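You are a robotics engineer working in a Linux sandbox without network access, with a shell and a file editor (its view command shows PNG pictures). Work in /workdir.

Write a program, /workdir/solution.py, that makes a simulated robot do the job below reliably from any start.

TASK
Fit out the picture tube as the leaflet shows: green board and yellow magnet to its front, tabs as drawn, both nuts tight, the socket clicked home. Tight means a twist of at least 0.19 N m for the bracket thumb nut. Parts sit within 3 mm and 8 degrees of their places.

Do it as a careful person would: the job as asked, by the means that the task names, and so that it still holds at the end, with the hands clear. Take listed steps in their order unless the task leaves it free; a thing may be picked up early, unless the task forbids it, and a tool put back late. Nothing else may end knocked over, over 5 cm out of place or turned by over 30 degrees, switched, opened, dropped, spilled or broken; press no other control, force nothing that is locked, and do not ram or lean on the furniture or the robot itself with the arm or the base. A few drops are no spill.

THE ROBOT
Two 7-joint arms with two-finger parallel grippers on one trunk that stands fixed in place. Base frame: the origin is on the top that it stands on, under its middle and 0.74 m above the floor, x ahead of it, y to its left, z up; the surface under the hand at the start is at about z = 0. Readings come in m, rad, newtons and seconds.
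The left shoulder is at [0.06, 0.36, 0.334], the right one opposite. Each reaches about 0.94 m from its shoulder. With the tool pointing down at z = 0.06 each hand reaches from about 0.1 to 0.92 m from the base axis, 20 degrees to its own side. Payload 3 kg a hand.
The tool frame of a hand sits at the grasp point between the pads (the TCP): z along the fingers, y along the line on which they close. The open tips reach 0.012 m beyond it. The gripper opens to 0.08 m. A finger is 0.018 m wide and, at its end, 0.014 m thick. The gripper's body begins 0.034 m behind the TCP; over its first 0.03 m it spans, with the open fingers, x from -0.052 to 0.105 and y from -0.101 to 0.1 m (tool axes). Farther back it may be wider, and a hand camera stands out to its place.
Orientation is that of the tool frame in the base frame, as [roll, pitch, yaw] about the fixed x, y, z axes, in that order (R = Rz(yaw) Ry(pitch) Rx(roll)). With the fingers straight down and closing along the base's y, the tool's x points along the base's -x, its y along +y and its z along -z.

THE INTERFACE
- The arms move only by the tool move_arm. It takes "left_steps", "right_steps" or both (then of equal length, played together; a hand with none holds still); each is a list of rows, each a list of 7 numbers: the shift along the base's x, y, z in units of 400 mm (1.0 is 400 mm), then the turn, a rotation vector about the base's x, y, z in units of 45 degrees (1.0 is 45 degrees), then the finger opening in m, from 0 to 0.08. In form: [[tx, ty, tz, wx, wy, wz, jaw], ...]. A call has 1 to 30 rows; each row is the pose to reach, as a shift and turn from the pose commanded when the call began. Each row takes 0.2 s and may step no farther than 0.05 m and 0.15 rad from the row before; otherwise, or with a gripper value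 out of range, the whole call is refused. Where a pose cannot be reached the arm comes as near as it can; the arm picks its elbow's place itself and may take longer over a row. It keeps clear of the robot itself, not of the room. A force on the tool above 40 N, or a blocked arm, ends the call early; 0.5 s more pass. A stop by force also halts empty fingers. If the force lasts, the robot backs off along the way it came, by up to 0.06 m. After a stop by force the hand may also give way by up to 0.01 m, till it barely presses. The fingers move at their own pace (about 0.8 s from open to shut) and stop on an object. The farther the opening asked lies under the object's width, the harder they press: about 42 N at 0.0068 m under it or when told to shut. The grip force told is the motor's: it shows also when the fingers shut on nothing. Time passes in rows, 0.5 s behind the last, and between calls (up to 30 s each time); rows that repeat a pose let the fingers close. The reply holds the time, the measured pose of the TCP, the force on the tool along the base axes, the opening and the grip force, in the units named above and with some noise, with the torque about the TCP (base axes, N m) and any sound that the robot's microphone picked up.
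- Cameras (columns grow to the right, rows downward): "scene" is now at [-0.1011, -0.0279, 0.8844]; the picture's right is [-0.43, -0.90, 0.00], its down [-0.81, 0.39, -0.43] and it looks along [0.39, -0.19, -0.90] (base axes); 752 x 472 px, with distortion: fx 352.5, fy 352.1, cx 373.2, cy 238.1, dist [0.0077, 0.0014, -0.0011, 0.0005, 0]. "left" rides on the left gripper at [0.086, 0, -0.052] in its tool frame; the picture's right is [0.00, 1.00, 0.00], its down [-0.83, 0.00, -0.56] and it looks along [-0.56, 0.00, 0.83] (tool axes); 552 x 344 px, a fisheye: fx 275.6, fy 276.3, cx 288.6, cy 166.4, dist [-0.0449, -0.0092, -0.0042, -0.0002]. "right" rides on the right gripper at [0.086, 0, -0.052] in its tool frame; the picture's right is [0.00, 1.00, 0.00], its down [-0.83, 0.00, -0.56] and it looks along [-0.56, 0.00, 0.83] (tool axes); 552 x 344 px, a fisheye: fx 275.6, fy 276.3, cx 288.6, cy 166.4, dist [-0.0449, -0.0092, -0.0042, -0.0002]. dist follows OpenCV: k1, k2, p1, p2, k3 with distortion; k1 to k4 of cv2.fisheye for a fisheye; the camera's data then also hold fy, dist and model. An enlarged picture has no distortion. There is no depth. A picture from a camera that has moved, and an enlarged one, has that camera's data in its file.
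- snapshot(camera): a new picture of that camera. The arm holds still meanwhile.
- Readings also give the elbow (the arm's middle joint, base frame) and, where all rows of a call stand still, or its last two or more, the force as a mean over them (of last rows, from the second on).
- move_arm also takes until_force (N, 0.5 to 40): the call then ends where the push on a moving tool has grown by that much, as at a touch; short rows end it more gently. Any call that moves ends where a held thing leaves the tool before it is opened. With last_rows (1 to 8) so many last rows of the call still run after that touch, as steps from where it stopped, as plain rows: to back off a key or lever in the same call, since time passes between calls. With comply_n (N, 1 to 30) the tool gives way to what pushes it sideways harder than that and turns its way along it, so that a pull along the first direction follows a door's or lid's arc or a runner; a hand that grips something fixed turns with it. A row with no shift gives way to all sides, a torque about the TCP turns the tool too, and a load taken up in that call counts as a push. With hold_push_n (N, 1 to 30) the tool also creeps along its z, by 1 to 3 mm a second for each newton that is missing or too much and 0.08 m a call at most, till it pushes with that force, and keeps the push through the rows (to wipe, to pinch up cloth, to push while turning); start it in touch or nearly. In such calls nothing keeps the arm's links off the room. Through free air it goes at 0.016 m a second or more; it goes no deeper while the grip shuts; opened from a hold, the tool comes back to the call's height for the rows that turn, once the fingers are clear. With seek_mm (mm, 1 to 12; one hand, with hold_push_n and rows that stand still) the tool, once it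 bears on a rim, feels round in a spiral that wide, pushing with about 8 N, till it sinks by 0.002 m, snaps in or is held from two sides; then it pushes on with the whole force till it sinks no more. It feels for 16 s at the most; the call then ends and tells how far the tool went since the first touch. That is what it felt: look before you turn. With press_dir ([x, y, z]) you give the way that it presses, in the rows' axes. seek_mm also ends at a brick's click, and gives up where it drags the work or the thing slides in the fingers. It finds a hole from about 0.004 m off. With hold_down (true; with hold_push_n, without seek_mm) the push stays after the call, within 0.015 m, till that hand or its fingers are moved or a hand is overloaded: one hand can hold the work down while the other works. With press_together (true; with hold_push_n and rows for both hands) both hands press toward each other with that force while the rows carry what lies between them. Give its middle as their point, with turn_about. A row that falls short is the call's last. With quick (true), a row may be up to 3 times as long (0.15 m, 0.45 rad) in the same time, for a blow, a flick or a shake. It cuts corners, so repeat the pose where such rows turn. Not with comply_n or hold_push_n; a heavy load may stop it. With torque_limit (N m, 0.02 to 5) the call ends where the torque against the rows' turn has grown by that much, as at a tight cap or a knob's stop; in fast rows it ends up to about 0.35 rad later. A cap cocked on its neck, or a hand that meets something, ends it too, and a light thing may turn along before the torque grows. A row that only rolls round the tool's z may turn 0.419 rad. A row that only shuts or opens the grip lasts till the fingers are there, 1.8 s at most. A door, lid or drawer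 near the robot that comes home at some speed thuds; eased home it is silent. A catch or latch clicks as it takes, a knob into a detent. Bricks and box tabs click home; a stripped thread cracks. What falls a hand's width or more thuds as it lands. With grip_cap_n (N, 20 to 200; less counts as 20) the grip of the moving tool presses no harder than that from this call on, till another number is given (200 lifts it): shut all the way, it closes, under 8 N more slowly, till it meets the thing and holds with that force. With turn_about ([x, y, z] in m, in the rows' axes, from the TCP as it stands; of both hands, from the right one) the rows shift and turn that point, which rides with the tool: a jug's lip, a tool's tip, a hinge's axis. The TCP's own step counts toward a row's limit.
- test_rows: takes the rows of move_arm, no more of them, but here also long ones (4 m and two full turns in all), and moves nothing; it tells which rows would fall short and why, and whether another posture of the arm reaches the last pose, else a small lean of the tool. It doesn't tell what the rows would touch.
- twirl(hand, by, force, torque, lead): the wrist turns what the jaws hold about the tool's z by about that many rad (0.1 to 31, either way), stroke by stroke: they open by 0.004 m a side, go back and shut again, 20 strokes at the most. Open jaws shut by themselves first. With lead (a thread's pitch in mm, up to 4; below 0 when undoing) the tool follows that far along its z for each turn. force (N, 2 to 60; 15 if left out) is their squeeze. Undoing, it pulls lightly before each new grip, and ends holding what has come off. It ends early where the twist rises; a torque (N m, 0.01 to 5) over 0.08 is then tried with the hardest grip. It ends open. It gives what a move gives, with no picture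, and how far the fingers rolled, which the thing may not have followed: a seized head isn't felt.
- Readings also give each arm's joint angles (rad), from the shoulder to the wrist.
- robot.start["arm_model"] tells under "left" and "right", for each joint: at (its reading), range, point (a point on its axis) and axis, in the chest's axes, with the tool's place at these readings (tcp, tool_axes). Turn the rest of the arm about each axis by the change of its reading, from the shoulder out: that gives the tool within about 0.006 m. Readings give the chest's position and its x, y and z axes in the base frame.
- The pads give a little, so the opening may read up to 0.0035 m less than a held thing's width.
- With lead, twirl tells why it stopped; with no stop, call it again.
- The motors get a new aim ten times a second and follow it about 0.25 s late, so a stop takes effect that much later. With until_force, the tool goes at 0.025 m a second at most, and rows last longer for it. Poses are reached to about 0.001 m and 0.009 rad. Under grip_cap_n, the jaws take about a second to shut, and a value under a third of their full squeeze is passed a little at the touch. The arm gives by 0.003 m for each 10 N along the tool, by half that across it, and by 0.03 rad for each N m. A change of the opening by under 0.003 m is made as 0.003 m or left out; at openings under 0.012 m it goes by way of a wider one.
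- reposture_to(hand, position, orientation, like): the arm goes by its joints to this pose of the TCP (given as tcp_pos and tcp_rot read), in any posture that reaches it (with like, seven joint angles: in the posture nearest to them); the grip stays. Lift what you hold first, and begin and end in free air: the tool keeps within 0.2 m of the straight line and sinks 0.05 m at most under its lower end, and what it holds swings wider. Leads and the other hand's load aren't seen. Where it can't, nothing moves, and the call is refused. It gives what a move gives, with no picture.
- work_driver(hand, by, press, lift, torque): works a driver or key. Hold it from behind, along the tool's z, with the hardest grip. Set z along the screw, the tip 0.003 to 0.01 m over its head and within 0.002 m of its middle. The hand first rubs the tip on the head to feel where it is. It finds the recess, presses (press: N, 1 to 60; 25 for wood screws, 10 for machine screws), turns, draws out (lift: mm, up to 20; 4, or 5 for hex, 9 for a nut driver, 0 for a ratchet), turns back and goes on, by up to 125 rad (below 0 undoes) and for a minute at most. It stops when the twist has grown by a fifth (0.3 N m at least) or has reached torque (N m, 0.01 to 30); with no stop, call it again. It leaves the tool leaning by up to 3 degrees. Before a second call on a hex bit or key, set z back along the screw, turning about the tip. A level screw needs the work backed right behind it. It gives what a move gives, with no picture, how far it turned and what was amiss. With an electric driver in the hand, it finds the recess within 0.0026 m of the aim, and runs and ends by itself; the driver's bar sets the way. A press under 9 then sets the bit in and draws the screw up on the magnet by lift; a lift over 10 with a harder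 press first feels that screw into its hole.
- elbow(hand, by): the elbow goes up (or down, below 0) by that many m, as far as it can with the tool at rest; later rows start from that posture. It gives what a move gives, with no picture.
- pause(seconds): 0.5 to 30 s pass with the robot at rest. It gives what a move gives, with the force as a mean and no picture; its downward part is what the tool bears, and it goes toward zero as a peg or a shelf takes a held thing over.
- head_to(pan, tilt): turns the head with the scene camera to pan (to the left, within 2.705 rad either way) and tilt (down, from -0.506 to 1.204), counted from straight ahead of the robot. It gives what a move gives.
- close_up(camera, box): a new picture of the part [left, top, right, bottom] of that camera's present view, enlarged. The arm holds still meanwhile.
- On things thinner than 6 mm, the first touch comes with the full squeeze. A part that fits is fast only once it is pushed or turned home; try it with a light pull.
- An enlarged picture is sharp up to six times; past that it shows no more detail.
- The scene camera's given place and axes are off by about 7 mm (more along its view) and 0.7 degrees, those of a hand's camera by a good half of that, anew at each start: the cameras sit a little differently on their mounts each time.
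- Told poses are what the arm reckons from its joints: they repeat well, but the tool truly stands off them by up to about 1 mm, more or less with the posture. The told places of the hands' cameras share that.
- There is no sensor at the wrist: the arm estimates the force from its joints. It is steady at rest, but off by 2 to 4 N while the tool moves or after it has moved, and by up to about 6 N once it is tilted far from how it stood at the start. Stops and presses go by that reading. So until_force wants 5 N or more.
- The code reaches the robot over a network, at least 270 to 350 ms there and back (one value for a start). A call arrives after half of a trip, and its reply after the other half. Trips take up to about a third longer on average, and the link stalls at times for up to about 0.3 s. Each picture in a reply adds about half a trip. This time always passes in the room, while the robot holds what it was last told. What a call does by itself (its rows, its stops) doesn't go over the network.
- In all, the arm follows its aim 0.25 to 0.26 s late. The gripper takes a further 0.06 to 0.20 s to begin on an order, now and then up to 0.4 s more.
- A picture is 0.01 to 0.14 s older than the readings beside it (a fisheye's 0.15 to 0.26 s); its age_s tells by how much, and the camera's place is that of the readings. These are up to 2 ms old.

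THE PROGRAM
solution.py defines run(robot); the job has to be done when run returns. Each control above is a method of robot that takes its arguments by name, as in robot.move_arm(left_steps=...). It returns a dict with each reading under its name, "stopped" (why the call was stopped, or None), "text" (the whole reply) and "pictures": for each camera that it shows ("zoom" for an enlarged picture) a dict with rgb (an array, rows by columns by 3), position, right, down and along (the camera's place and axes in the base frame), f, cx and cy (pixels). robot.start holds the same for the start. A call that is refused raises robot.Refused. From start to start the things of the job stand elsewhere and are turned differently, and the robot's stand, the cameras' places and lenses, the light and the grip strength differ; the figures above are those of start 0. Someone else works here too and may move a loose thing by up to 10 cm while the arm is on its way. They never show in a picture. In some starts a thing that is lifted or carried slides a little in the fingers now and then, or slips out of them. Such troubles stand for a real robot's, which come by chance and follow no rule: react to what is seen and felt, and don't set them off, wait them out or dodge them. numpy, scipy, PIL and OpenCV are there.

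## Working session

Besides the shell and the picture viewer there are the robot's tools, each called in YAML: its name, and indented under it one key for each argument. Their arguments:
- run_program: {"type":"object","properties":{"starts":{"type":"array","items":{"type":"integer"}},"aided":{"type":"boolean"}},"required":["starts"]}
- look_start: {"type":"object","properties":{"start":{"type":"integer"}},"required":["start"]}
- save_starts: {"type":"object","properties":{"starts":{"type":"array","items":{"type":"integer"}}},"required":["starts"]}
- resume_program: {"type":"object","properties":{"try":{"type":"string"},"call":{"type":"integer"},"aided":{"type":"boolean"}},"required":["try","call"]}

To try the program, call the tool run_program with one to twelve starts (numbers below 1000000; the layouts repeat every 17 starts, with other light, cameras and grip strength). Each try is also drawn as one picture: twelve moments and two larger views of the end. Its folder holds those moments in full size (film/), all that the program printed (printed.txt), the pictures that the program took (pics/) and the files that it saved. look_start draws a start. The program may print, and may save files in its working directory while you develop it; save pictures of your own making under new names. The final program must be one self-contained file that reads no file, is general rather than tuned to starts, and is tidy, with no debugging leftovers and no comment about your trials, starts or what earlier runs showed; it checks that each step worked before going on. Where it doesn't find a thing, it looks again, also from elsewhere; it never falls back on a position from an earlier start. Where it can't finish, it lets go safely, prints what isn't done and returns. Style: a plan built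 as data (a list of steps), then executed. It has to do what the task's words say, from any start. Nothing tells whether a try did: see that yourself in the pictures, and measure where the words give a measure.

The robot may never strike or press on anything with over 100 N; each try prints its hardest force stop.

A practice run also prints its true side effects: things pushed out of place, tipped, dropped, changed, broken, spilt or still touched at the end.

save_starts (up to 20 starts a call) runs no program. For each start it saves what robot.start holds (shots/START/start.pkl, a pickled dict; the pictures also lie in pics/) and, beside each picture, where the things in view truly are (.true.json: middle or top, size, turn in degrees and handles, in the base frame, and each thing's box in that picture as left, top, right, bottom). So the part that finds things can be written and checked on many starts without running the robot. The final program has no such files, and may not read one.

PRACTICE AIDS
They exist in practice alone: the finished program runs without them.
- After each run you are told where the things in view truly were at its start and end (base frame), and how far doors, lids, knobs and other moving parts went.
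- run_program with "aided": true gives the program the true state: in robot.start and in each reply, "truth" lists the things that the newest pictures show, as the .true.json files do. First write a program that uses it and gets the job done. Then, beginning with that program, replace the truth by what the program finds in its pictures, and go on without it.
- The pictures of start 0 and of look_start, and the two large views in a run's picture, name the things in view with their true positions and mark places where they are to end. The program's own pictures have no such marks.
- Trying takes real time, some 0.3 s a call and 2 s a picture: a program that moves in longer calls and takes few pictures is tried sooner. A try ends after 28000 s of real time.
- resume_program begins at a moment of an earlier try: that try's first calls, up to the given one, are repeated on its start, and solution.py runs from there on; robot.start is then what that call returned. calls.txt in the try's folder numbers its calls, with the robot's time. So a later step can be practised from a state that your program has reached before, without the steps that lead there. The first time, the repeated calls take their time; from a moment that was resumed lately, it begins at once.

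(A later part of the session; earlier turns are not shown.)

```bash
cd /workdir/src; cat f_scene* g_plan* h_eye*
```

```text
# ---------------------------------------------------------------- reading the scene

PLAIN = 0.3                         # how plainly the colour of a nose has to show


def bench_chroma(views):
    """The chroma of the green bench, from the greener pixels of the pictures."""
    pixels = np.concatenate([chroma_of(cv2.blur(v.rgb, (3, 3)))[::3, ::3].reshape(-1, 2) for v in views])
    return np.median(pixels[pixels[:, 0] < np.percentile(pixels[:, 0], 30)], 0) + (.015, 0)


def find_tube(views, bench):
    """The tube's pose from pictures of the bench, by its stand and the red spot on its front, or None."""
    found = []
    for view in views:
        for T in search_edges(view, STAND, view.aim(), .2, 1.5 * MM, np.arange(0, 180, 2) * DEG, keep=3):
            if view.shows(apply(T, STAND_FACE), bench, BEIGE) > 0.5:
                found.append(fit_edges([view], STAND, T, (.003, .003, .004, 0, 0, .03), .002))
    T, share = max(found, key=lambda f: f[1], default=(None, 0))
    if share < 0.45:
        return None
    ways = [level(T[:3, 3] * (1, 1, 0), azimuth_of(side * T[:3, 0])) for side in (1, -1)]
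    red = [sum(v.shows(apply(T, ANODE), bench, SCARLET) for v in views) for T in ways]
    return ways[int(np.argmax(red))] if abs(red[0] - red[1]) > 0.2 else None


def turn_to_nose(views, bench, part, T):
    """T turned to where the colour and the edges of the part's nose show, and how plainly its colour does."""
    n, turns = part.nose, np.arange(720) * 0.5 * DEG
    spin = (T[:3, :3] @ Rotation.from_rotvec(turns[:, None] * UP).as_matrix()).transpose(0, 2, 1)
    patch = box_points((part.radius + MM, n.reach - MM / 2), (MM / 2 - n.half, n.half - MM / 2), (n.top, n.top), 1.5 * MM)
    rim = np.vstack([oblong(part.radius, n.reach - bevel, n.half - bevel, n.top, sides=3) for bevel in (0, .8 * MM)])
    patch, places, along = patch @ spin + T[:3, 3], rim[:, 0] @ spin + T[:3, 3], rim[:, 1] @ spin
    tints, edges = [], []
    for view in [view for view in views if view.inside(view.project(patch)).mean() > 0.8]:
        step = max(0.25 * MM, 0.8 / view.scale(T[:3, 3]))
        steep, flat = (((sample(view.tone, view.project(places + way * step))
                         - sample(view.tone, view.project(places - way * step))) ** 2).sum(-1)
                       for way in (np.cross(along, T[:3, 2]), along))
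        edges.append(((steep - flat) / (steep + flat + 4 * FAINT ** 2)).mean(1))
        tints.append(np.tanh(np.maximum((view.chroma(patch) - bench) @ n.tint, 0) / 0.2).mean(1))
    if not tints:
        return T, 0
    tint = np.mean(tints, 0)
    best = ndimage.gaussian_filter1d(tint + 0.5 * np.mean(edges, 0), 2, mode="wrap").argmax()
    return T @ level((0, 0, 0), turns[best]), tint[best] - np.median(tint)


def fit_part(view, bench, part, starts, slack, reach):
    """The best fit of a part's edges from some poses; `slack` leaves out the turn about its own axis."""
    slack = (*slack, .08 if part.symmetry > 1 else 0)
    T, share = max((fit_edges([view], part.edges(), T, slack, reach) for T in starts), key=lambda fit: fit[1])
    if part.nose:
        T, plain = turn_to_nose([view], bench, part, T)
        share *= plain > PLAIN
    return T, share


def sightings(view, bench, part, centre, reach, keep=4):
    """Where a picture shows the part, level and within `reach` of `centre`: [(share of its edges, pose)]."""
    step = np.clip(0.9 / view.scale(centre + UP * part.height), 0.3 * MM, 1.2 * MM)
    turns = {BRACKET: np.arange(0, 180, 1.5), SOCKET: np.arange(0, 45, 5)}.get(part, np.zeros(1)) * DEG
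    found = []
    for T in search_edges(view, np.vstack(part.rims), centre, reach, step * (1 + (part is BRACKET)), turns, keep):
        if view.shows(apply(T, circle(part.face, part.height)[:, 0]), bench, part.colour) < 0.5:
            continue
        T, plain = turn_to_nose([view], bench, part, T) if part.nose else (T, 1)
        if plain > PLAIN:
            found.append(fit_part(view, bench, part, [T], (.002, .002, .001, 0, 0), 1.2 * MM)[::-1])
    return sorted(found, key=lambda f: -f[0])


def find_parts(views, bench, part):
    """Where pictures of the bench show a part: [(score, pose)], the best first."""
    seen = sorted([s for v in views for z in part.lies_at for s in sightings(v, bench, part, v.aim(z), .27, keep=10)],
                  key=lambda s: -s[0])
    found = []
    while seen:
        T = seen[0][1]
        same = [np.linalg.norm(other[:2, 3] - T[:2, 3]) < .01 for _, other in seen]
        shares, seen = [s[0] for s, alike in zip(seen, same) if alike], [s for s, alike in zip(seen, same) if not alike]
        T[2, 3] = min(part.lies_at, key=lambda z: abs(z - T[2, 3]))
        if part.nose:
            T = turn_to_nose(views, bench, part, T)[0]
        found.append((shares[0] + 0.25 * sum(shares[1:2]), T))
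    return sorted(found, key=lambda f: -f[0])


class Relief:
    """Whatever stands on the bench: the room that no line of sight to bare bench has passed through."""
    STEP, LOW, HIGH = .005, np.array([0, -1.1, 0]), np.array([.76, .5, .38])
    CEILING = .28                   # nothing on the bench is higher
    SLENDER = 1.45                  # nor higher than that many times its width

    def __init__(self, views, bench):
        xs, ys, self.zs = (np.arange(a, b, self.STEP) for a, b in zip(self.LOW, self.HIGH))
        self.floor = np.stack(np.meshgrid(xs, ys, [0], indexing="ij"), -1)[:, :, 0]
        self.centre, self.radius, self.top = (self.LOW + self.HIGH)[:2] / 2, 1, self.CEILING + .02
        bare = [(v, self.bare(v, bench)) for v in views]
        taken = ~self.clear(bare, self.floor)
        full = np.zeros(taken.shape + (int(self.CEILING / self.STEP),), bool)
        full[taken] = ~self.clear(bare, self.floor[taken][:, None] + UP * self.zs[:full.shape[2], None])
        labels, _ = ndimage.label(full)
        heights = (np.isin(labels, labels[taken, 0]) * np.arange(1, full.shape[2] + 1)).max(-1) * self.STEP
        patches, n = ndimage.label(taken)
        width = 2 * self.STEP * ndimage.maximum(ndimage.distance_transform_edt(taken), patches, np.arange(n + 1))
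        self.heights, self.field = np.minimum(heights, self.SLENDER * width[patches]), None

    @staticmethod
    def bare(view, bench):
        """The pixels that show bare bench."""
        rgb = cv2.blur(view.rgb, (3, 3))
        green = np.uint8(within(chroma_of(rgb) - bench, BENCH) & (rgb[..., 1] > 20) & (rgb[..., 1] < GLARE))
        green = cv2.morphologyEx(green, cv2.MORPH_OPEN, np.ones((5, 5)))
        _, labels, stats, _ = cv2.connectedComponentsWithStats(green, connectivity=4)
        return green * (stats[:, cv2.CC_STAT_AREA] > 600)[labels]

    @staticmethod
    def clear(bare, points):
        seen = np.zeros(points.shape[:-1], bool)
        for view, mask in bare:
            pixels = view.project(points[~seen])
            inside = view.inside(pixels)
            inside[inside] = mask[tuple(np.rint(pixels[inside]).astype(int).T[::-1])]
            seen[~seen] = inside
        return seen

    def leave_out(self, obstacles, margin):
        """Forget what is known better as these obstacles."""
        for o in obstacles:
            self.heights[o.distance(self.floor - UP) < margin] = 0
        self.field = None

    def corners(self):
        return np.empty((0, 3))

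    def distance(self, p):
        if self.field is None:
            heights = ndimage.grey_opening(self.heights, 2)
            heights = np.maximum(heights, ndimage.maximum_filter(heights, 3) * (heights > 0))
            free = self.zs >= heights[..., None]
            self.field = np.float32((ndimage.distance_transform_edt(free) - 0.5) * self.STEP)
            self.field -= np.float32(np.clip((self.zs - .08) * 0.1, 0, .012))
        index = (p - self.LOW) / self.STEP
        gap = ndimage.map_coordinates(self.field, np.moveaxis(index, -1, 0), order=1, mode="nearest")
        return np.hypot(np.maximum(gap, 0), np.maximum(self.LOW[0] - .015 - p[..., 0], 0)) + np.minimum(gap, 0)

# ---------------------------------------------------------------- choosing grips

CARRY = .180                        # height of a held part's underside while it is moved over the tube
DRAG = .035                         # how far a part is drawn out of a tight place


@dataclass(frozen=True)
class Seat:
    """Where a part belongs, in the tube's frame."""
    part: Part
    height: float
    turn: float = 0.0
    post: int = 0                   # on the neck (0), or on the post to the left (1) or right (-1) of the tube's x
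    gates: tuple = (.168,)          # heights of the underside just before it has to pass over something

    def __str__(self):
        return {1: "left ", 0: "", -1: "right "}[self.post] + self.part.name

    def pose(self, tube):
        return tube @ level((0, self.post * POST_SPAN, self.height), self.turn)


@dataclass(frozen=True)
class Grip:
    """How the tool stands on a part: the camera's side from the part's x, the lean, and the shift to that side."""
    side: float
    lean: float
    slide: float = 0.0
    floor: float = 0.0              # how high over the bench the part lies
    aside: float = 0.0              # a shift along the closing line: the fingers draw the part in as they shut

    def opening(self, part):
        return 2 * (part.radius + abs(self.aside)) + (.010 if self.aside else .016)

    def pad_drop(self):
        """How far the pads' lowest corner hangs under their middle."""
        return .009 * (np.cos(self.lean) + abs(np.sin(self.lean)))

    def height_on(self, part):
        """Height of the pads' middle over the part's underside, with the whole hand clear of the bench."""
        body = (HAND_BODY - (0, 0, PAD_MIDDLE)) @ tool_pose((0, 0, 0), 0, self.lean)[2, :3]
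        return max(part.grip_height, max(self.pad_drop() + .001, .002 - body.min()) - self.floor)

    def tool_on(self, part):
        """The tool's pose in the part's frame."""
        T = tool_pose(heading(self.side) * self.slide + UP * self.height_on(part), self.side, self.lean)
        return T @ pose((0, self.aside, -PAD_MIDDLE))

    def suits(self, part):
        """Whether the pads get enough of the part, and keep off its nose."""
        overlap = part.height - self.height_on(part) + self.pad_drop()
        return (overlap > min(.0045, 0.7 * part.height) and abs(wrap(self.side, np.pi)) <= part.free
                and self.opening(part) <= .08)

    def resembles(self, other):
        return abs(wrap(self.side - other.side)) + abs(self.lean - other.lean) + 10 * abs(self.slide - other.slide) < 0.3

    def plainness(self):
        """1 for the grip that is surest to hold a part, and less for awkward ones."""
        return 1 - 0.3 * abs(self.lean - 20 * DEG) - 12 * abs(self.aside) - 2 * abs(self.slide)


def at_height(T, z):
    return shifted(T, UP * (z - T[2, 3]))


def way_down(tool):
    return [shifted(tool, UP * HOVER * t) for t in (1, .5, 0)]


def lowest(seat, tool):
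    """How low the hand can bring a part's underside before the gripper's body nears the tube's pins."""
    if seat.part in (BRACKET, NUT):
        return seat.height
    palm = apply(tool, np.array([0, 0, -PALM]))
    over = palm[2] + (np.hypot(*palm[:2]) - .006) * np.tan(np.arccos(-tool[2, 2]))
    return max(seat.height, PIN_TOP + .004 - over)


def beside(part, goal, tool, tube):
    """The pose of a held part at which the camera sees both it and the tube's pins."""
    T = pose((*tube[:2, 3], CARRY)) @ pose(-goal[:3, 3]) @ goal
    toward = heading(azimuth_of((goal @ tool)[:3, 1 if part is BRACKET else 0]))
    room = .03 if part is BRACKET else .016
    return shifted(T, -toward * ((part.outline() @ goal[:3, :3].T @ toward).max() + room))


def alike(part, T):
    """The poses in which a part looks as it does at T."""
    n = part.symmetry or 18
    return [T @ level((0, 0, 0), k * 2 * np.pi / n) for k in range(n)]


def turned_like(part, T, other):
    """T, turned to lie as near to the azimuth of `other` as the part's symmetry allows."""
    turn = azimuth_of(other[:3, 0]) - azimuth_of(T[:3, 0])
    return pose(T[:3, 3], UP * (turn - (wrap(turn, 2 * np.pi / part.symmetry) if part.symmetry else 0))) @ pose(-T[:3, 3]) @ T


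@dataclass
class Choice:
    """A way to move a part: taken at the pose `start` with `grip`, it is brought to the pose `goal`."""
    score: float = 0.0
    grip: Grip = None
    start: np.ndarray = None
    goal: np.ndarray = None


class Grips:
    """Finds grips in which the arm can both take a part and bring it to its place."""

    def __init__(self, arm):
        self.arm = arm
        self.shunned = []           # poses at which the hand has met something

    def score(self, tools, jaw):
        found = self.arm.course(tools, hand_points(jaw), keep=1)
        return found[0][0] if found else 0

    def at_bench(self, tool, jaw):
        """How easily the hand comes down to the pose `tool`."""
        if any(np.all(abs(tool - T) < (0.4, 0.4, 0.4, .02)) for T in self.shunned):
            return 0
        score = self.score(way_down(tool), jaw)
        return score if score and self.arm.allows(tool, jaw) else 0

    def take(self, part, T, grip):
        """How easily the hand takes a part, and nothing else with it."""
        tool = T @ grip.tool_on(part)
        score = self.at_bench(tool, grip.opening(part))
        return score if score and self.arm.space.hand_gaps(tool[None], hand_points(2 * part.radius))[0][0] > MM else 0

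    @staticmethod
    def way_in(seat, goal, tool, tube):
        """The tool's poses from beside the neck down to the seat."""
        heights = np.linspace(CARRY, lowest(seat, tool) + .006, 3)
        return [T @ tool for T in [beside(seat.part, goal, tool, tube)] + [at_height(goal, z) for z in heights]]

    def for_tube(self, seat, tube, floor):
        """The grips that can fit a part, the best first."""
        part, goal = seat.part, seat.pose(tube)
        if part is BRACKET:
            options = [(T, Grip(0, lean * DEG, slide, floor)) for T in alike(part, goal) for lean in (20, 25, 30, 40)
                       for slide in (-.06, -.066, -.072)]
        else:
            toward, options = azimuth_of(self.arm.kin.shoulder - goal[:3, 3]), []
            for azimuth in toward + np.arange(-90, 91, 15) * DEG:
                T = turned_like(part, goal, level((0, 0, 0), azimuth))
                side = round(wrap(azimuth - azimuth_of(T[:3, 0])), 4)
                options += [(T, Grip(side, lean * DEG)) for lean in ((25, 35, 45) if part is NUT else (35, 40, 45))]
        fits = [Choice(self.score(self.way_in(seat, T, grip.tool_on(part), tube), 2 * part.radius + .008), grip, goal=T)
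                for T, grip in options if grip.suits(part)]
        return sorted([fit for fit in fits if fit.score > 0], key=lambda fit: -fit.score)

    def direct(self, part, T, fits):
        """The best of `fits` in which the part can be taken from T."""
        best, tried = Choice(), set()
        for fit in fits:
            if fit.score > best.score and fit.grip not in tried:
                tried.add(fit.grip)
                for start in alike(part, T):
                    ease = self.take(part, start, fit.grip)
                    score = min(fit.score, ease) + 0.01 * ease
                    if score > best.score:
                        best = replace(fit, score=score, start=start)
        return best

    def any_takes(self, part, T):
        """The best few of all grips in which the part can be taken from T."""
        slides = (-.07, -.062, .062, .07) + (0,) * int(T[2, 3] == 0) if part is BRACKET else (0,)
        grips = [Grip(side * DEG, lean * DEG, slide, T[2, 3], aside * MM) for side in range(0, 360, 10)
                 for lean in (-30, -20, -10, 0, 10, 20, 35, 45, 50, 55) for slide in slides
                 for aside in (0, -6, 6, -12, 12, -20, 20, -27, 27)]
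        rated = []
        for grip in sorted([grip for grip in grips if grip.suits(part)], key=lambda grip: -grip.plainness()):
            if sum(score > EASY * grip.plainness() for score, _ in rated) >= 8:
                break
            rated.append((self.leeway(part, T, grip, -0.25), grip))
        best = []
        for _, grip in sorted(rated, key=lambda r: -r[0]):
            if len(best) < 8 and not any(grip.resembles(other) for other in best):
                best.append(grip)
        best[:3] = [self.improved(part, T, grip) for grip in best[:3]]
        takes = [Choice(min(EASY, self.take(part, T, grip)) * grip.plainness(), grip, T) for grip in best]
        return sorted([take for take in takes if take.score > 0], key=lambda take: -take.score)

    def leeway(self, part, T, grip, least):
        """A rough score for taking a part; below 0 and down to `least`, it tells how much room is missing."""
        tools = [shifted(T @ grip.tool_on(part), UP * height) for height in (0, HOVER)]
        layers = self.arm.ratings(tools, hand_points(grip.opening(part)), least)
        score = min([np.minimum(own, room).max() for _, own, room in layers], default=least)
        return min(score, min(score, EASY) * grip.plainness())

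    def improved(self, part, T, grip):
        """A grip near `grip` that leaves the arm more room, found by small random changes."""
        best, slide = self.leeway(part, T, grip, -0.25), grip.slide
        for size in np.linspace(1, 0.3, 200 if best < 0.7 * EASY else 0):
            change = self.arm.space.random.normal(0, size, 4) * (4 * DEG * (part is not BRACKET), 3 * DEG, MM, 3 * MM)
            other = Grip(grip.side + change[0], np.clip(grip.lean + change[1], -35 * DEG, 58 * DEG),
                         np.clip(grip.slide + change[2], slide - .006, slide + .006), grip.floor, grip.aside + change[3])
            score = self.leeway(part, T, other, min(best, 0)) if other.suits(part) else best
            if score > best:
                best, grip = score, other
        return grip

    def by_way_of(self, part, T, fits, places):
        """The best way to move a part to one of `places` from which it can be fitted."""
        takes, best = self.any_takes(part, T), Choice()
        for laid in places:
            if not takes or best.score > 0.9 * min(takes[0].score, fits[0].score):
                break
            if nearest(self.arm.space.room, apply(laid, part.outline())[None] + UP * .006)[0] < .005:
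                continue
            onward = None
            for take in [take for take in takes if take.score > best.score]:
                score = min(take.score, self.take(part, laid, replace(take.grip, aside=0)))
                if score > best.score:
                    onward = onward or self.direct(part, laid, fits[:6])
                    if min(score, onward.score) > best.score:
                        best = replace(take, score=min(score, onward.score), goal=laid)
        return best

    def way_to_drag(self, part, T):
        """For a part that is hard to take, the best way to draw it into more room by one open finger on its top.

        The choice holds the tool's first and last pose.
        """
        space, top, best = self.arm.space, T[:3, 3] + UP * part.height, Choice()
        if part is BRACKET or any(take.score > DOUBTFUL for take in self.any_takes(part, T)):
            return best
        for side, finger in product(np.arange(0, 360, 4) * DEG, (1, -1)):
            shift = -finger * DRAG * tool_pose(top, side)[:3, 1]
            room = nearest(space.room + space.body, top + np.outer((0, .5, 1), shift)[:, None], within=.2)
            gain = min(1, 2 * np.diff(room).min() / (DRAG / 2))
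            for lean in np.arange(-39, 40, 3) * DEG:
                if gain * EASY > best.score:
                    tool = tool_pose(top, side, lean) @ pose((.005 * np.sign(lean), -finger * .047, -.012))
                    tools = [shifted(tool, way) for way in (shift / 3 + UP * HOVER, shift / 3, STILL, shift)]
                    score = gain * min(EASY, self.score(tools, .08))
                    if score > best.score:
                        best = Choice(score, start=tool, goal=tools[-1])
        return best

# ---------------------------------------------------------------- the hand's camera

class Eye:
    """The right hand's camera."""

    def __init__(self, arm):
        self.arm, self.mount = arm, np.eye(4)
        self.lens = View(arm.robot.start["pictures"]["right"])
        self.on_tool = np.linalg.inv(arm.T) @ self.lens.told

    def whole(self):
        return View(self.arm.robot.snapshot(camera="right")["pictures"]["right"], self.mount)

    def cut(self, box):
        reply = self.arm.robot.close_up(camera="right", box=[float(side) for side in box])
        return View(reply["pictures"]["zoom"], self.mount)

    def zoom(self, points, margin):
        """An enlarged picture of some points, with a margin round them."""
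        self.lens.T = self.arm.T @ self.on_tool @ self.mount
        pixels, size = self.lens.project(points), np.array(self.lens.rgb.shape[1::-1])
        half = np.clip(np.ptp(pixels, axis=0).max() / 2 + margin * self.lens.scale(points.mean(0)), 40, size[1] / 2 - 1)
        middle = np.clip((pixels.min(0) + pixels.max(0)) / 2, half + .5, size - half - .5)
        return self.cut([*middle - half, *middle + half])

    def tool_to_see(self, point, azimuth, lean, distance):
        """The tool's pose at which the camera looks at a point from a distance."""
        T = tool_pose((0, 0, 0), azimuth, lean)
        return shifted(T, point - apply(T @ self.on_tool, UP * distance))
```

```bash
cd /workdir/src; cat i_job* | head -n 290
```

```text
# ---------------------------------------------------------------- the job

WALL = Block((1.24, -.3), 0, (.5, 1.5), 1.5)
UNSEEN = Block((.64, -.3), 0, (.5, 1.5), Relief.CEILING)    # where things may stand, before the bench is known
LEFT_REST = np.array([.40, .38, .40])
SURVEY_HEIGHT = .35
LOOKOUTS = [(.30, -.70, 180, 38), (.36, -.58, 180, 15), (.30, -.45, 180, 38), (.36, -.33, 180, 15),
            (.30, -.20, 180, 38), (.36, -.08, 180, 15), (.30, .05, 180, 38)]        # x, y, the camera's side, lean
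OVERLOOKS = [(.56, -.10, 0, 0), (.56, -.35, 0, 0), (.56, -.60, 0, 0), (.22, -.94, 180, 30)]     # to see behind things
TILE = (158, 0, 418, 260)                                   # the part of the picture that the fingers leave free
SEEN, SURE = 0.47, 0.55                                     # the share of edges that tells a part: close, from afar
KIT = .48                                                   # the tube's own parts lie within this distance of it
STROKE, SPIN_HEIGHT, TURNING_JAW = 1.56, .135, .034
WRENCH_STROKE, WRENCH_HEIGHT = 0.7, .129
TIGHT = 0.28                                                # N m as read: the task's 0.19, and the wrist's own drag
BEAR_DOWN = 15                                              # N


def happens(outcomes, times):
    """Whether so many of the outcomes are true; no more of them are drawn than that takes."""
    return len(list(islice(filter(None, outcomes), times))) == times


class Job:
    """What is known of the bench, and the things that the robot can do on it."""

    def __init__(self, robot):
        self.robot, self.arm = robot, Arm(robot)
        self.eye, self.grips = Eye(self.arm), Grips(self.arm)
        self.bench = self.tube = self.relief = None
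        self.tiles, self.wholes, self.rounds = [], [], 0    # the last pictures of the bench
        self.things, self.rests, self.strangers = None, [], []
        self.fitted = []                                    # the seats that have their part
        self.held = self.tool = None                        # the part in the hand, and the tool's pose in its frame

    # ------------------------------------------------------------ getting to know the bench

    def clear_left_hand(self):
        """Lift both hands over everything on the bench, and take the left one out of the way."""
        start = np.array(self.robot.start["left_tcp_pos"])
        way = [start, np.maximum(start, (-1, -1, LEFT_REST[2])), LEFT_REST]
        rows = [p for a, b in zip(way, way[1:]) for p in np.linspace(a, b, int(np.linalg.norm(b - a) / .045) + 2)[1:]]
        reply = self.robot.move_arm(left_steps=[[*map(float, (p - start) / 0.4), 0, 0, 0, 0.08] for p in rows])
        if np.linalg.norm(reply["left_tcp_pos"] - LEFT_REST) > .05:
            raise Failed("the left hand didn't get there")
        if self.arm.T[2, 3] < SURVEY_HEIGHT - .02:
            self.arm.glide(at_height(self.arm.T, SURVEY_HEIGHT))

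    def furnish(self, without=None):
        """Tell the arm what stands in the room."""
        room = [WALL, UNSEEN]
        if self.relief:
            room = [WALL, self.relief, *self.rests, *tube_obstacles(self.tube)]
            room += [o for s in self.fitted if s is not without for o in s.part.obstacles(s.pose(self.tube))]
            room += [o for t in self.things or [] if t is not without for o in t.part.obstacles(t.T)]
        self.arm.space.furnish(room)

    def look_round(self):
        """Take pictures of the whole bench from above, each time from somewhat other places."""
        aside, turn = [(0, 0), (.05, 12), (-.05, -12)][self.rounds % 3]
        self.rounds, self.tiles, self.wholes = self.rounds + 1, [], []
        self.furnish()
        if self.arm.jaw < .08:
            self.arm.set_jaw(.08)
        for k, (x, y, side, lean) in enumerate(LOOKOUTS + OVERLOOKS):
            try:
                self.arm.reach([tool_pose((x, y + aside, SURVEY_HEIGHT), (side + turn) * DEG, lean * DEG)])
            except NoWay:
                continue
            self.wholes.append(self.eye.whole())
            if k < len(LOOKOUTS):
                self.tiles.append(self.eye.cut(TILE))
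        if not self.tiles:
            raise NoWay("the arm can't look at the bench")
        self.bench = bench_chroma(self.tiles)

    def map_bench(self):
        """Work out what stands on the bench, besides the robot, the tube and its parts."""
        self.relief = Relief(self.wholes + self.tiles, self.bench)
        foot = self.arm.kin.shoulder[:2]
        self.relief.leave_out([Pillar(foot - (x, 0), .095, 0) for x in (.005, .04, .08)] + [Pillar((0, 0), .05, 0)], .012)
        self.relief.leave_out([*tube_obstacles(self.tube), *self.rests], .015)
        self.relief.leave_out([o for t in self.things or [] for o in t.part.obstacles(t.T)], .015)
        self.furnish()

    def locate_tube(self):
        self.look_round()
        self.tube = find_tube(self.tiles, self.bench)
        if self.tube is None:
            raise Failed("the tube wasn't seen")
        self.map_bench()

    def calibrate(self):
        """Find how the camera sits on the hand, from pictures of the tube from three sides."""
        cap, views = apply(self.tube, UP * CAP_TOP), []
        toward = azimuth_of(self.arm.kin.shoulder - cap) + self.arm.space.random.uniform(-5, 5) * DEG
        self.eye.mount = np.eye(4)
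        for side, lean, distance in [(-60, 35, .15), (0, 45, .12), (60, 35, .15)]:
            self.arm.reach([self.eye.tool_to_see(cap, toward + side * DEG, lean * DEG, distance)])
            views.append(self.eye.zoom(np.vstack([apply(self.tube, STAND[:, 0]), cap]), .02))
        slack = (.01, .01, 0, 0, 0, .05) + 3 * (.004,) + 3 * (.006,)
        T, _ = fit_edges(views, STAND, self.tube, slack, .008)
        pins = [find_pins(view, T, .005) for view in views]
        if any(p is None for p in pins):
            raise Failed("the tube's pins weren't seen")
        marks = [(UP * PIN_TOP, view.project(p)) for view, p in zip(views, pins)]
        for view in views:
            view.T = view.told
        T, share = fit_edges(views, STAND, T, slack, .008, marks)
        if share < 0.4:
            raise Failed("the pictures of the tube don't agree")
        self.tube, self.eye.mount = T, np.linalg.inv(views[0].told) @ views[0].T
        for view in self.tiles + self.wholes:
            view.T = view.told @ self.eye.mount

    def take_stock(self):
        """Find the parts that are still to be fitted, in the last pictures of the bench or else in new ones."""
        if not self.tiles:
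            self.look_round()
            T = find_tube(self.tiles, self.bench)
            if T is not None and not np.allclose(T[:2, [0, 3]], self.tube[:2, [0, 3]], atol=(.04, .005)):
                self.tube = T
        wanted = [seat.part for seat in SEATS if seat not in self.fitted]
        taken, self.things = tube_obstacles(self.tube)[:1], []
        found = [(score, part, T) for part in dict.fromkeys(wanted) for score, T in find_parts(self.tiles, self.bench, part)]
        for score, part, T in sorted(found, key=lambda f: -f[0]):
            place = T[:3, 3] * (1, 1, 0)
            others = taken + [o for p, o in self.strangers if p is part]
            if (part in wanted and score > SURE and np.linalg.norm(place - self.tube[:3, 3]) < KIT
                    and nearest(others, place[None, None])[0] > 0):
                wanted.remove(part)
                self.things.append(Thing(part, T))
                taken += part.obstacles(T)
                if T[2, 3] > 0 and not self.rests:
                    self.rests = [Block(place, azimuth_of(T[:3, 0]), REST_HALF, REST_TOP)]
        self.map_bench()
        self.tiles = []
        return wanted

    def locate_parts(self):
        missing = self.take_stock()
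        if missing and self.rounds < 3:
            raise Failed("not seen: " + ", ".join(part.name for part in missing))

    # ------------------------------------------------------------ measuring

    def gauge_tube(self):
        """Measure the tube anew from where the hand is: its turn by the stand, its place by the pins."""
        view = self.eye.zoom(apply(self.tube, STAND[:, 0]), .015)
        T, share = fit_edges([view], STAND, self.tube, (.004, .004, .001, 0, 0, .03), .005)
        T = T if share > 0.15 else self.tube
        pins = find_pins(self.eye.zoom(apply(T, CAP[:, 0] + UP * CAP_TOP), .012), T, .008)
        if pins is None:
            self.things = None
            raise Failed("the tube's pins weren't seen")
        self.tube = level(pins * (1, 1, 0), azimuth_of(T[:3, 0]))

    def visit_tube(self):
        """Go over the tube and measure it anew."""
        if self.things is None:
            self.take_stock()
        self.furnish()
        for _ in self.viewpoints(apply(self.tube, UP * CAP_TOP), .15):
            return self.gauge_tube()
        raise NoWay("the arm can't look at the tube")

    def gauge_hold(self):
        """Measure how the part sits in the hand."""
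        part, T = self.held, self.arm.T @ np.linalg.inv(self.tool)
        view = self.eye.zoom(apply(T, part.outline()), .012)
        firm, loose = (.002, .002, .001, .005, .005), (.002, .002, .004, .1, .1)
        best, share = fit_part(view, self.bench, part, [T], loose if part is BRACKET else firm, 2 * MM)
        starts = [T, best]
        if share < 0.6:
            across = self.arm.T[:3, 1]
            for drop in (0, .004, .008):
                starts += [turned_like(part, S, T) for _, S in sightings(view, self.bench, part, T[:3, 3] - UP * drop, .012, 2)]
            starts += [pose(self.arm.T[:3, 3], across * tilt * DEG) @ pose(-self.arm.T[:3, 3]) @ T for tilt in (-20, -10, 10, 20)]
        other, more = fit_part(view, self.bench, part, starts, loose, 2 * MM)
        if more > share + 0.17:
            best, share = other, more
        if share < 0.4:
            raise Failed(f"the {part.name} doesn't sit in the hand as it should")
        self.tool = np.linalg.inv(best) @ self.arm.T

    def holds(self):
        return -.005 < self.arm.width - 2 * self.held.radius < .002 and self.arm.squeeze > 1

    def check_hold(self):
        if not self.holds():
            raise Failed(f"the {self.held.name} isn't in the hand")

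    # ------------------------------------------------------------ moving parts

    def viewpoints(self, point, distance):
        """Take the camera to one side of a point after another, as far as the arm gets there."""
        toward = azimuth_of(self.arm.kin.shoulder - point)
        for side in (0, 50, -50, 100, -100):
            try:
                self.arm.reach([self.eye.tool_to_see(point, toward + side * DEG, 35 * DEG, distance)])
            except NoWay:
                continue
            yield True

    def look_at(self, thing):
        """A part's pose, from a close look at where it was: from here, and if need be from elsewhere."""
        part, share, T = thing.part, 0, None
        for _ in chain([None], islice(self.viewpoints(thing.T[:3, 3], .22), 2)):
            view = self.eye.zoom(apply(thing.T, part.outline()), .016)
            share, T = max([(share, T)] + sightings(view, self.bench, part, thing.T[:3, 3], .014), key=lambda s: s[0])
            if share > SEEN:
                return T
        self.things = None
        if share > 0.25:
            self.strangers.append((part, Pillar(T[:3, 3], .004, 1)))
        raise Failed(f"the {part.name} isn't where it was")

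    def approach(self, thing, tool, jaw, onward=None):
        """Bring the open hand over the pose `tool`, and measure the part from close by; gives its pose."""
        arm, way = self.arm, way_down(tool)
        self.furnish(without=thing)
        arm.set_jaw(jaw)
        arm.reach(way, onward)
        T = self.look_at(thing)
        if not np.allclose(arm.T, way[0], atol=.03):
            arm.reach(way, onward)
        return at_height(T, thing.T[2, 3])

    def drag(self, thing, choice):
        """Press a fingertip on a part, draw it along the bench, and see that it came along."""
        arm, shift = self.arm, (choice.goal - choice.start)[:3, 3]
        T = self.approach(thing, shifted(choice.start, shift / 3), .08)
        tool = shifted(choice.start, (T - thing.T)[:3, 3])
        for way in (shift / 3, STILL):
            arm.glide(shifted(tool, way + UP * .007))
        arm.lower(shifted(tool, -UP * .004), step=MM, until_force=22)
        arm.nudge(shift, step=.004)
        arm.nudge(UP * HOVER / 2)
        thing.T = shifted(T, 0.9 * shift)
        thing.T = at_height(self.look_at(thing), T[2, 3])

    def pick(self, thing, choice):
        """Look at a part from close by, take it and lift it."""
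        arm, part, tool = self.arm, thing.part, choice.grip.tool_on(thing.part)
        onward = at_height(choice.goal, CARRY if choice.goal[2, 3] > REST_TOP else HOVER) @ tool
        T = self.approach(thing, choice.start @ tool, choice.grip.opening(part), onward)
        thing.T = T = turned_like(part, T, choice.start)
        if np.linalg.norm(turn_between(T, choice.start)) > 15 * DEG or not self.grips.take(part, T, choice.grip):
            raise Failed(f"the {part.name} lies otherwise than it seemed")
        arm.glide(shifted(T @ tool, UP * (part.height + .012)), until_force=15)
        arm.lower(T @ tool, until_force=10)
        if np.linalg.norm((arm.T - T @ tool)[:3, 3]) > .0035:
            self.things = None
            self.grips.shunned.append(T @ tool)
            raise Bumped(f"the hand met something beside the {part.name}")
        arm.shut(part.squeezes)
        centred = shifted(T, arm.T[:3, 1] * (arm.T[:3, 1] @ (arm.T - T)[:3, 3]))
        self.held, self.tool = part, np.linalg.inv(centred) @ arm.T
        self.things = [t for t in self.things if t is not thing]
        self.check_hold()
        arm.load = apply(np.linalg.inv(self.tool), part.outline())
        arm.nudge(UP * HOVER)
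        self.check_hold()

    def release(self):
        self.arm.set_jaw(self.held.opening())
        self.held = self.arm.load = None

    def free_spots(self, count=3):
        """Places on the bench with much room round them, where the arm works easily."""
        grid = plane(np.array([.3, -.3, 0]), .4, .02).reshape(-1, 3)
        radius = np.linalg.norm(grid[:, :2] - self.arm.kin.shoulder[:2], axis=1)
        grid = grid[(radius > .28) & (radius < .5) & (grid[:, 0] > .15)]
        room = nearest(self.arm.space.room, grid[:, None], within=.12) - 0.1 * np.linalg.norm(grid - self.tube[:3, 3], axis=1)
        spots = []
        for spot in grid[np.argsort(-room)]:
            if len(spots) < count and all(np.linalg.norm(spot - other) > .08 for other in spots):
                spots.append(spot)
        return spots

    def places_for(self, thing):
        """Poses to which a part may be moved: the bracket stays on its rest, where it has one."""
        if thing.T[2, 3] > 0:
            rest = level((*self.rests[0].centre, REST_TOP), azimuth_of(thing.T[:3, 0]))
            return [rest @ level((along, 0, 0), turn * DEG) for turn in (0, 15, -15, 30, -30, 45, -45)
                    for along in (0, -.02, .02)]
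        return [level(spot, turn * DEG) for spot in [thing.T[:3, 3], *self.free_spots()] for turn in range(0, 360, 30)]

    def lay_down(self, T=None):
```

```bash
cd /workdir/src; cat i_job* | tail -n +291; cat y_plan*
```

```text
        """Set the held part on the bench: at T, or else wherever there is room."""
        arm, part = self.arm, self.held
        self.furnish()
        if T is None:
            places = [level(spot, turn * DEG) for spot in self.free_spots() for turn in range(0, 360, 30)]
            T = max(places, key=lambda T: self.grips.at_bench(T @ self.tool, part.opening()))
        arm.reach(way_down(T @ self.tool))
        self.check_hold()
        arm.nudge(-UP * HOVER / 2)
        arm.lower(shifted(T @ self.tool, UP * MM / 2), until_force=8)
        self.release()
        arm.nudge(UP * HOVER)
        if self.things is not None:
            self.things.append(Thing(part, T))

    def ways(self, seat, thing):
        """The best way to fit a part as it lies and, where that is hard, the best way to move it first."""
        self.furnish(without=thing)
        fits = self.grips.for_tube(seat, self.tube, thing.T[2, 3])
        direct = self.grips.direct(thing.part, thing.T, fits)
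        if not fits or direct.score > min(.05, 0.5 * fits[0].score):
            return direct, Choice()
        return direct, self.grips.by_way_of(thing.part, thing.T, fits, self.places_for(thing))

    def fetch(self, seat):
        """Take a part in a grip that can fit it, if need be after moving it to a better place; gives its goal."""
        part, moved = seat.part, False
        if not any(t.part is part for t in self.things or []):
            self.take_stock()
        for _ in range(5):
            ways = [(*self.ways(seat, thing), thing) for thing in self.things if thing.part is part]
            if not ways:
                raise Failed(f"the {part.name} wasn't seen")
            direct, detour, thing = max(ways, key=lambda way: max(way[0].score, 0.3 * way[1].score))
            self.furnish(without=thing)
            ease = max(direct.score, detour.score)
            drag = self.grips.way_to_drag(part, thing.T) if ease < DOUBTFUL else Choice()
            if drag.score > 0.5 * ease:
                self.drag(thing, drag)
            elif direct.score > (0 if moved else 0.6 * detour.score):
                self.pick(thing, direct)
                return direct.goal
            elif detour.score:
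                self.pick(thing, detour)
                self.lay_down(detour.goal)
                moved = True
            else:
                break
        raise NoWay(f"the arm can't take the {part.name}")

    # ------------------------------------------------------------ fitting

    def underside(self):
        return (self.arm.T @ np.linalg.inv(self.tool))[2, 3]

    def thread(self, seat, goal, miss):
        """Measure the held part against the tube and lower it to its seat; tells whether it got there."""
        arm, part = self.arm, self.held
        self.gauge_hold()
        self.gauge_tube()
        goal = shifted(turned_like(part, seat.pose(self.tube), goal), miss[0] * heading(azimuth_of(arm.T[:3, 0])) + miss[1] * arm.T[:3, 1])
        self.furnish()
        if not self.grips.score(self.grips.way_in(seat, goal, self.tool, self.tube), 2 * part.radius + .008):
            raise NoWay(f"the {part.name} can't be fitted as it sits in the hand")
        low = THREAD_START if part is NUT else lowest(seat, self.tool)
        arm.glide(at_height(goal, CARRY + .002) @ self.tool)
        for height in (*seat.gates, low - (0 if low > seat.height and part is not NUT else .004)):
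            arm.lower(at_height(goal, height) @ self.tool, until_force=8)
            self.check_hold()
            if arm.stopped:
                break
        return self.underside() < low + .003

    def click_home(self):
        """Press the socket till it clicks, and try it with a light pull."""
        for push in (12, 20, 28):
            self.arm.lower(shifted(self.arm.T, -UP * .016), step=MM, until_force=push)
            self.arm.glide(shifted(self.arm.T, UP * .009), step=MM, until_force=7)
            if self.arm.stopped and self.underside() < SEATS[-1].height + .003:
                return self.arm.lower(shifted(self.arm.T, -UP * .008), step=MM, until_force=8)
        raise Failed("the socket didn't click home")

    def fit(self, seat):
        """Fetch a part, put it on the tube, and see that it sits as it should."""
        arm, part = self.arm, seat.part
        if seat not in self.fitted:
            goal = self.fetch(seat)
            self.furnish()
            arm.reach(self.grips.way_in(seat, goal, self.tool, self.tube))
            for miss in [(0, 0), (0, 0), (.7, 0), (-.7, 0), (0, .7), (0, -.7)]:
                self.check_hold()
                if self.thread(seat, goal, np.array(miss) * MM):
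                    break
                arm.nudge(UP * (CARRY + .002 - self.underside()))
                arm.glide(beside(part, goal, self.tool, self.tube) @ self.tool)
            else:
                raise Failed(f"the {part.name} doesn't go on")
            if part is SOCKET:
                self.click_home()
            rise = CARRY + .01 - self.underside()
            self.release()
            self.fitted.append(seat)
            arm.nudge(UP * rise)
        self.inspect(seat)

    def sight(self, part, poses):
        """Where a picture shows a part on the tube, near one of `poses`: its pose, or None."""
        view = self.eye.zoom(apply(poses[0], part.outline()), .012)
        T, share = fit_part(view, self.bench, part, poses, (.001, .001, .003, 0, 0), 2 * MM)
        return T if share > 0.35 else None

    def inspect(self, seat):
        """See that a part sits where it belongs: from where the hand is, and if need be from elsewhere."""
        height = THREAD_START if seat.part is NUT else seat.height
        self.furnish()
        for elsewhere in chain([False], self.viewpoints(at_height(seat.pose(self.tube), height)[:3, 3], .17)):
            if elsewhere:
                self.gauge_tube()
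            T = self.sight(seat.part, [at_height(seat.pose(self.tube), height)])
            if T is not None and abs(T[2, 3] - height) < .003 and abs(turn_between(seat.pose(self.tube), T)[2]) < 6 * DEG:
                return
        raise Failed(f"the {seat.part.name} doesn't sit as it should")

    def sight_nut(self, seat):
        """Where the nut between the open fingers is."""
        nut = self.sight(NUT, [level((*T[:2, 3], z)) for T in (seat.pose(self.tube), self.arm.T)
                               for z in np.linspace(seat.height, THREAD_START, 5)])
        if nut is None:
            raise Failed("the nut isn't on its stud")
        return nut[:3, 3]

    def tighten(self, seat):
        """Come to a nut from the side, run it down and pull it tight."""
        self.visit_tube()
        arm, centre = self.arm, at_height(seat.pose(self.tube), SPIN_HEIGHT)[:3, 3]
        outward = azimuth_of(centre - self.tube[:3, 3])
        way = [tool_pose(centre + heading(outward) * d, outward) for d in (.05, .025, 0)]
        self.furnish(without=seat)
        arm.set_jaw(NUT.opening())
        arm.reach(way + [tool_pose(centre, outward + t * STROKE) for t in (.25, .5, .25, 0, -.25, -.5)])
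        try:
            arm.glide(way[-1], step=.01, until_force=8)
            if arm.stopped:
                raise Bumped("the hand met something beside the nut")
            arm.glide(tool_pose((*self.sight_nut(seat)[:2], SPIN_HEIGHT), outward + STROKE / 2))
            arm.set_jaw(TURNING_JAW)
            seated = (self.spin_nut(seat) < seat.height + .0012 for _ in range(16))
            if not happens(seated, times=3):
                raise Failed("the nut doesn't come down")
            if not happens((self.wrench_nut(outward, rows=4, torque_limit=TIGHT) for _ in range(16)), times=2):
                raise Failed("the nut doesn't get tight")
            for _ in range(3):                              # a stop by torque may turn the nut back a little
                self.wrench_nut(outward, rows=12)
        finally:
            arm.set_jaw(NUT.opening())
            arm.glide(tool_pose((*arm.T[:2, 3], SPIN_HEIGHT), outward))
            arm.glide(way[0], step=.015)

    def take_nut(self):
        """Shut the fingers on the nut; gives the shift that eases the push from the side, as the tube stands loose."""
        shift = self.arm.yield_for(0)
        if abs(self.arm.width - 2 * NUT.radius) > .004:
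            raise Failed("the nut isn't between the fingers")
        return shift

    def spin_nut(self, seat):
        """Turn the nut by three strokes, and see how high it then is."""
        arm, start = self.arm, azimuth_of(self.arm.T[:3, 0])

        def roll(shift, begin, end, jaw):
            return [(shift, -UP * (begin + (end - begin) * t), jaw) for t in (0, .25, .5, .75, 1, 1)]

        arm.play(roll(self.take_nut(), 0, STROKE, 0))
        shift = UP * (SPIN_HEIGHT - arm.T[2, 3]) - arm.yield_for(TURNING_JAW)
        back = wrap(azimuth_of(arm.T[:3, 0]) - start)
        again = roll(shift, back, back + STROKE, 0) + roll(shift, back + STROKE, back, TURNING_JAW)
        arm.play(roll(shift, 0, back, TURNING_JAW) + 2 * again)
        return self.sight_nut(seat)[2]

    def wrench_nut(self, outward, rows, **options):
        """Take the nut low and turn it by a short stroke; tells whether the twist stopped that.

        The hand bears down meanwhile, so that the pads carry more twist before they slip.
        """
        arm, start = self.arm, tool_pose((*self.arm.T[:2, 3], WRENCH_HEIGHT), outward + WRENCH_STROKE / 2)
        arm.glide(start)
        shift = self.take_nut()
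        turns = np.r_[np.zeros(5), np.linspace(0, WRENCH_STROKE, rows + 1), WRENCH_STROKE]
        arm.play([(shift, -UP * turn, 0) for turn in turns], hold_push_n=BEAR_DOWN, **options)
        resisted = "torque" in (arm.stopped or "")
        unbend = UP * np.clip(arm.force[2], 0, BEAR_DOWN) * SPRING[2]
        arm.play([(unbend, STILL, jaw) for jaw in (0, TURNING_JAW, TURNING_JAW)])
        return resisted

    # ------------------------------------------------------------ after trouble, and at the end

    def back_off(self):
        """Get the hand empty and clear of everything."""
        arm = self.arm
        if self.held and not self.holds():
            self.release()
            self.things = None
        near_tube = self.tube is not None and np.linalg.norm(arm.T[:2, 3] - self.tube[:2, 3]) < .1
        arm.nudge(UP * max((CARRY + .035 if near_tube else HOVER + .02) - arm.T[2, 3], .02), until_force=15)
        if self.held:
            self.lay_down()

    def withdraw(self):
        self.furnish()
        self.arm.reach([tool_pose((*self.arm.T[:2, 3], SURVEY_HEIGHT), azimuth_of(self.arm.T[:3, 0]), 30 * DEG)])

# ---------------------------------------------------------------- the plan

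TAB = 47.5 * DEG                    # from the tube's front to each centring ring's tab, as the leaflet draws them
NUTS = [Seat(NUT, .113, post=post, gates=(STUD_TOP + .004,)) for post in (1, -1)]
SEATS = [Seat(CUSHION, .068), Seat(YOKE, .076), Seat(BRACKET, .108, 90 * DEG, gates=(.168, STUD_TOP + .004)), *NUTS,
         Seat(RED, .113, -TAB), Seat(BLUE, .121, TAB), Seat(MAGNET, .129), Seat(TRAP, .143),
         Seat(SOCKET, .164, gates=(PIN_TOP + .003,))]

PLAN = [("take the left hand out of the way", Job.clear_left_hand),
        ("find the tube", Job.locate_tube),
        ("calibrate the hand's camera", Job.calibrate),
        ("find the parts", Job.locate_parts),
        *[(f"fit the {seat}", Job.fit, seat) for seat in SEATS[:5]],
        *[(f"tighten the {seat}", Job.tighten, seat) for seat in NUTS],
        *[(f"fit the {seat}", Job.fit, seat) for seat in SEATS[5:]],
        ("take the hand clear", Job.withdraw)]
ATTEMPTS = 5


def attempt(job, name, action, *arguments):
    """Do one step; after trouble, get clear and try again. Tells whether it worked."""
    for tried in range(ATTEMPTS):
        try:
            if tried:
                job.back_off()
            action(job, *arguments)
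            return True
        except (Failed, job.robot.Refused) as trouble:
            print(f"{name}: {trouble}")
    return False


def run(robot):
    job = Job(robot)
    for k, step in enumerate(PLAN):
        if not attempt(job, *step):
            attempt(job, "let go", Job.back_off)
            attempt(job, *PLAN[-1])
            print("Not done: " + "; ".join(name for name, *_ in PLAN[k:]))
            return
    print("The picture tube is fitted out.")
```

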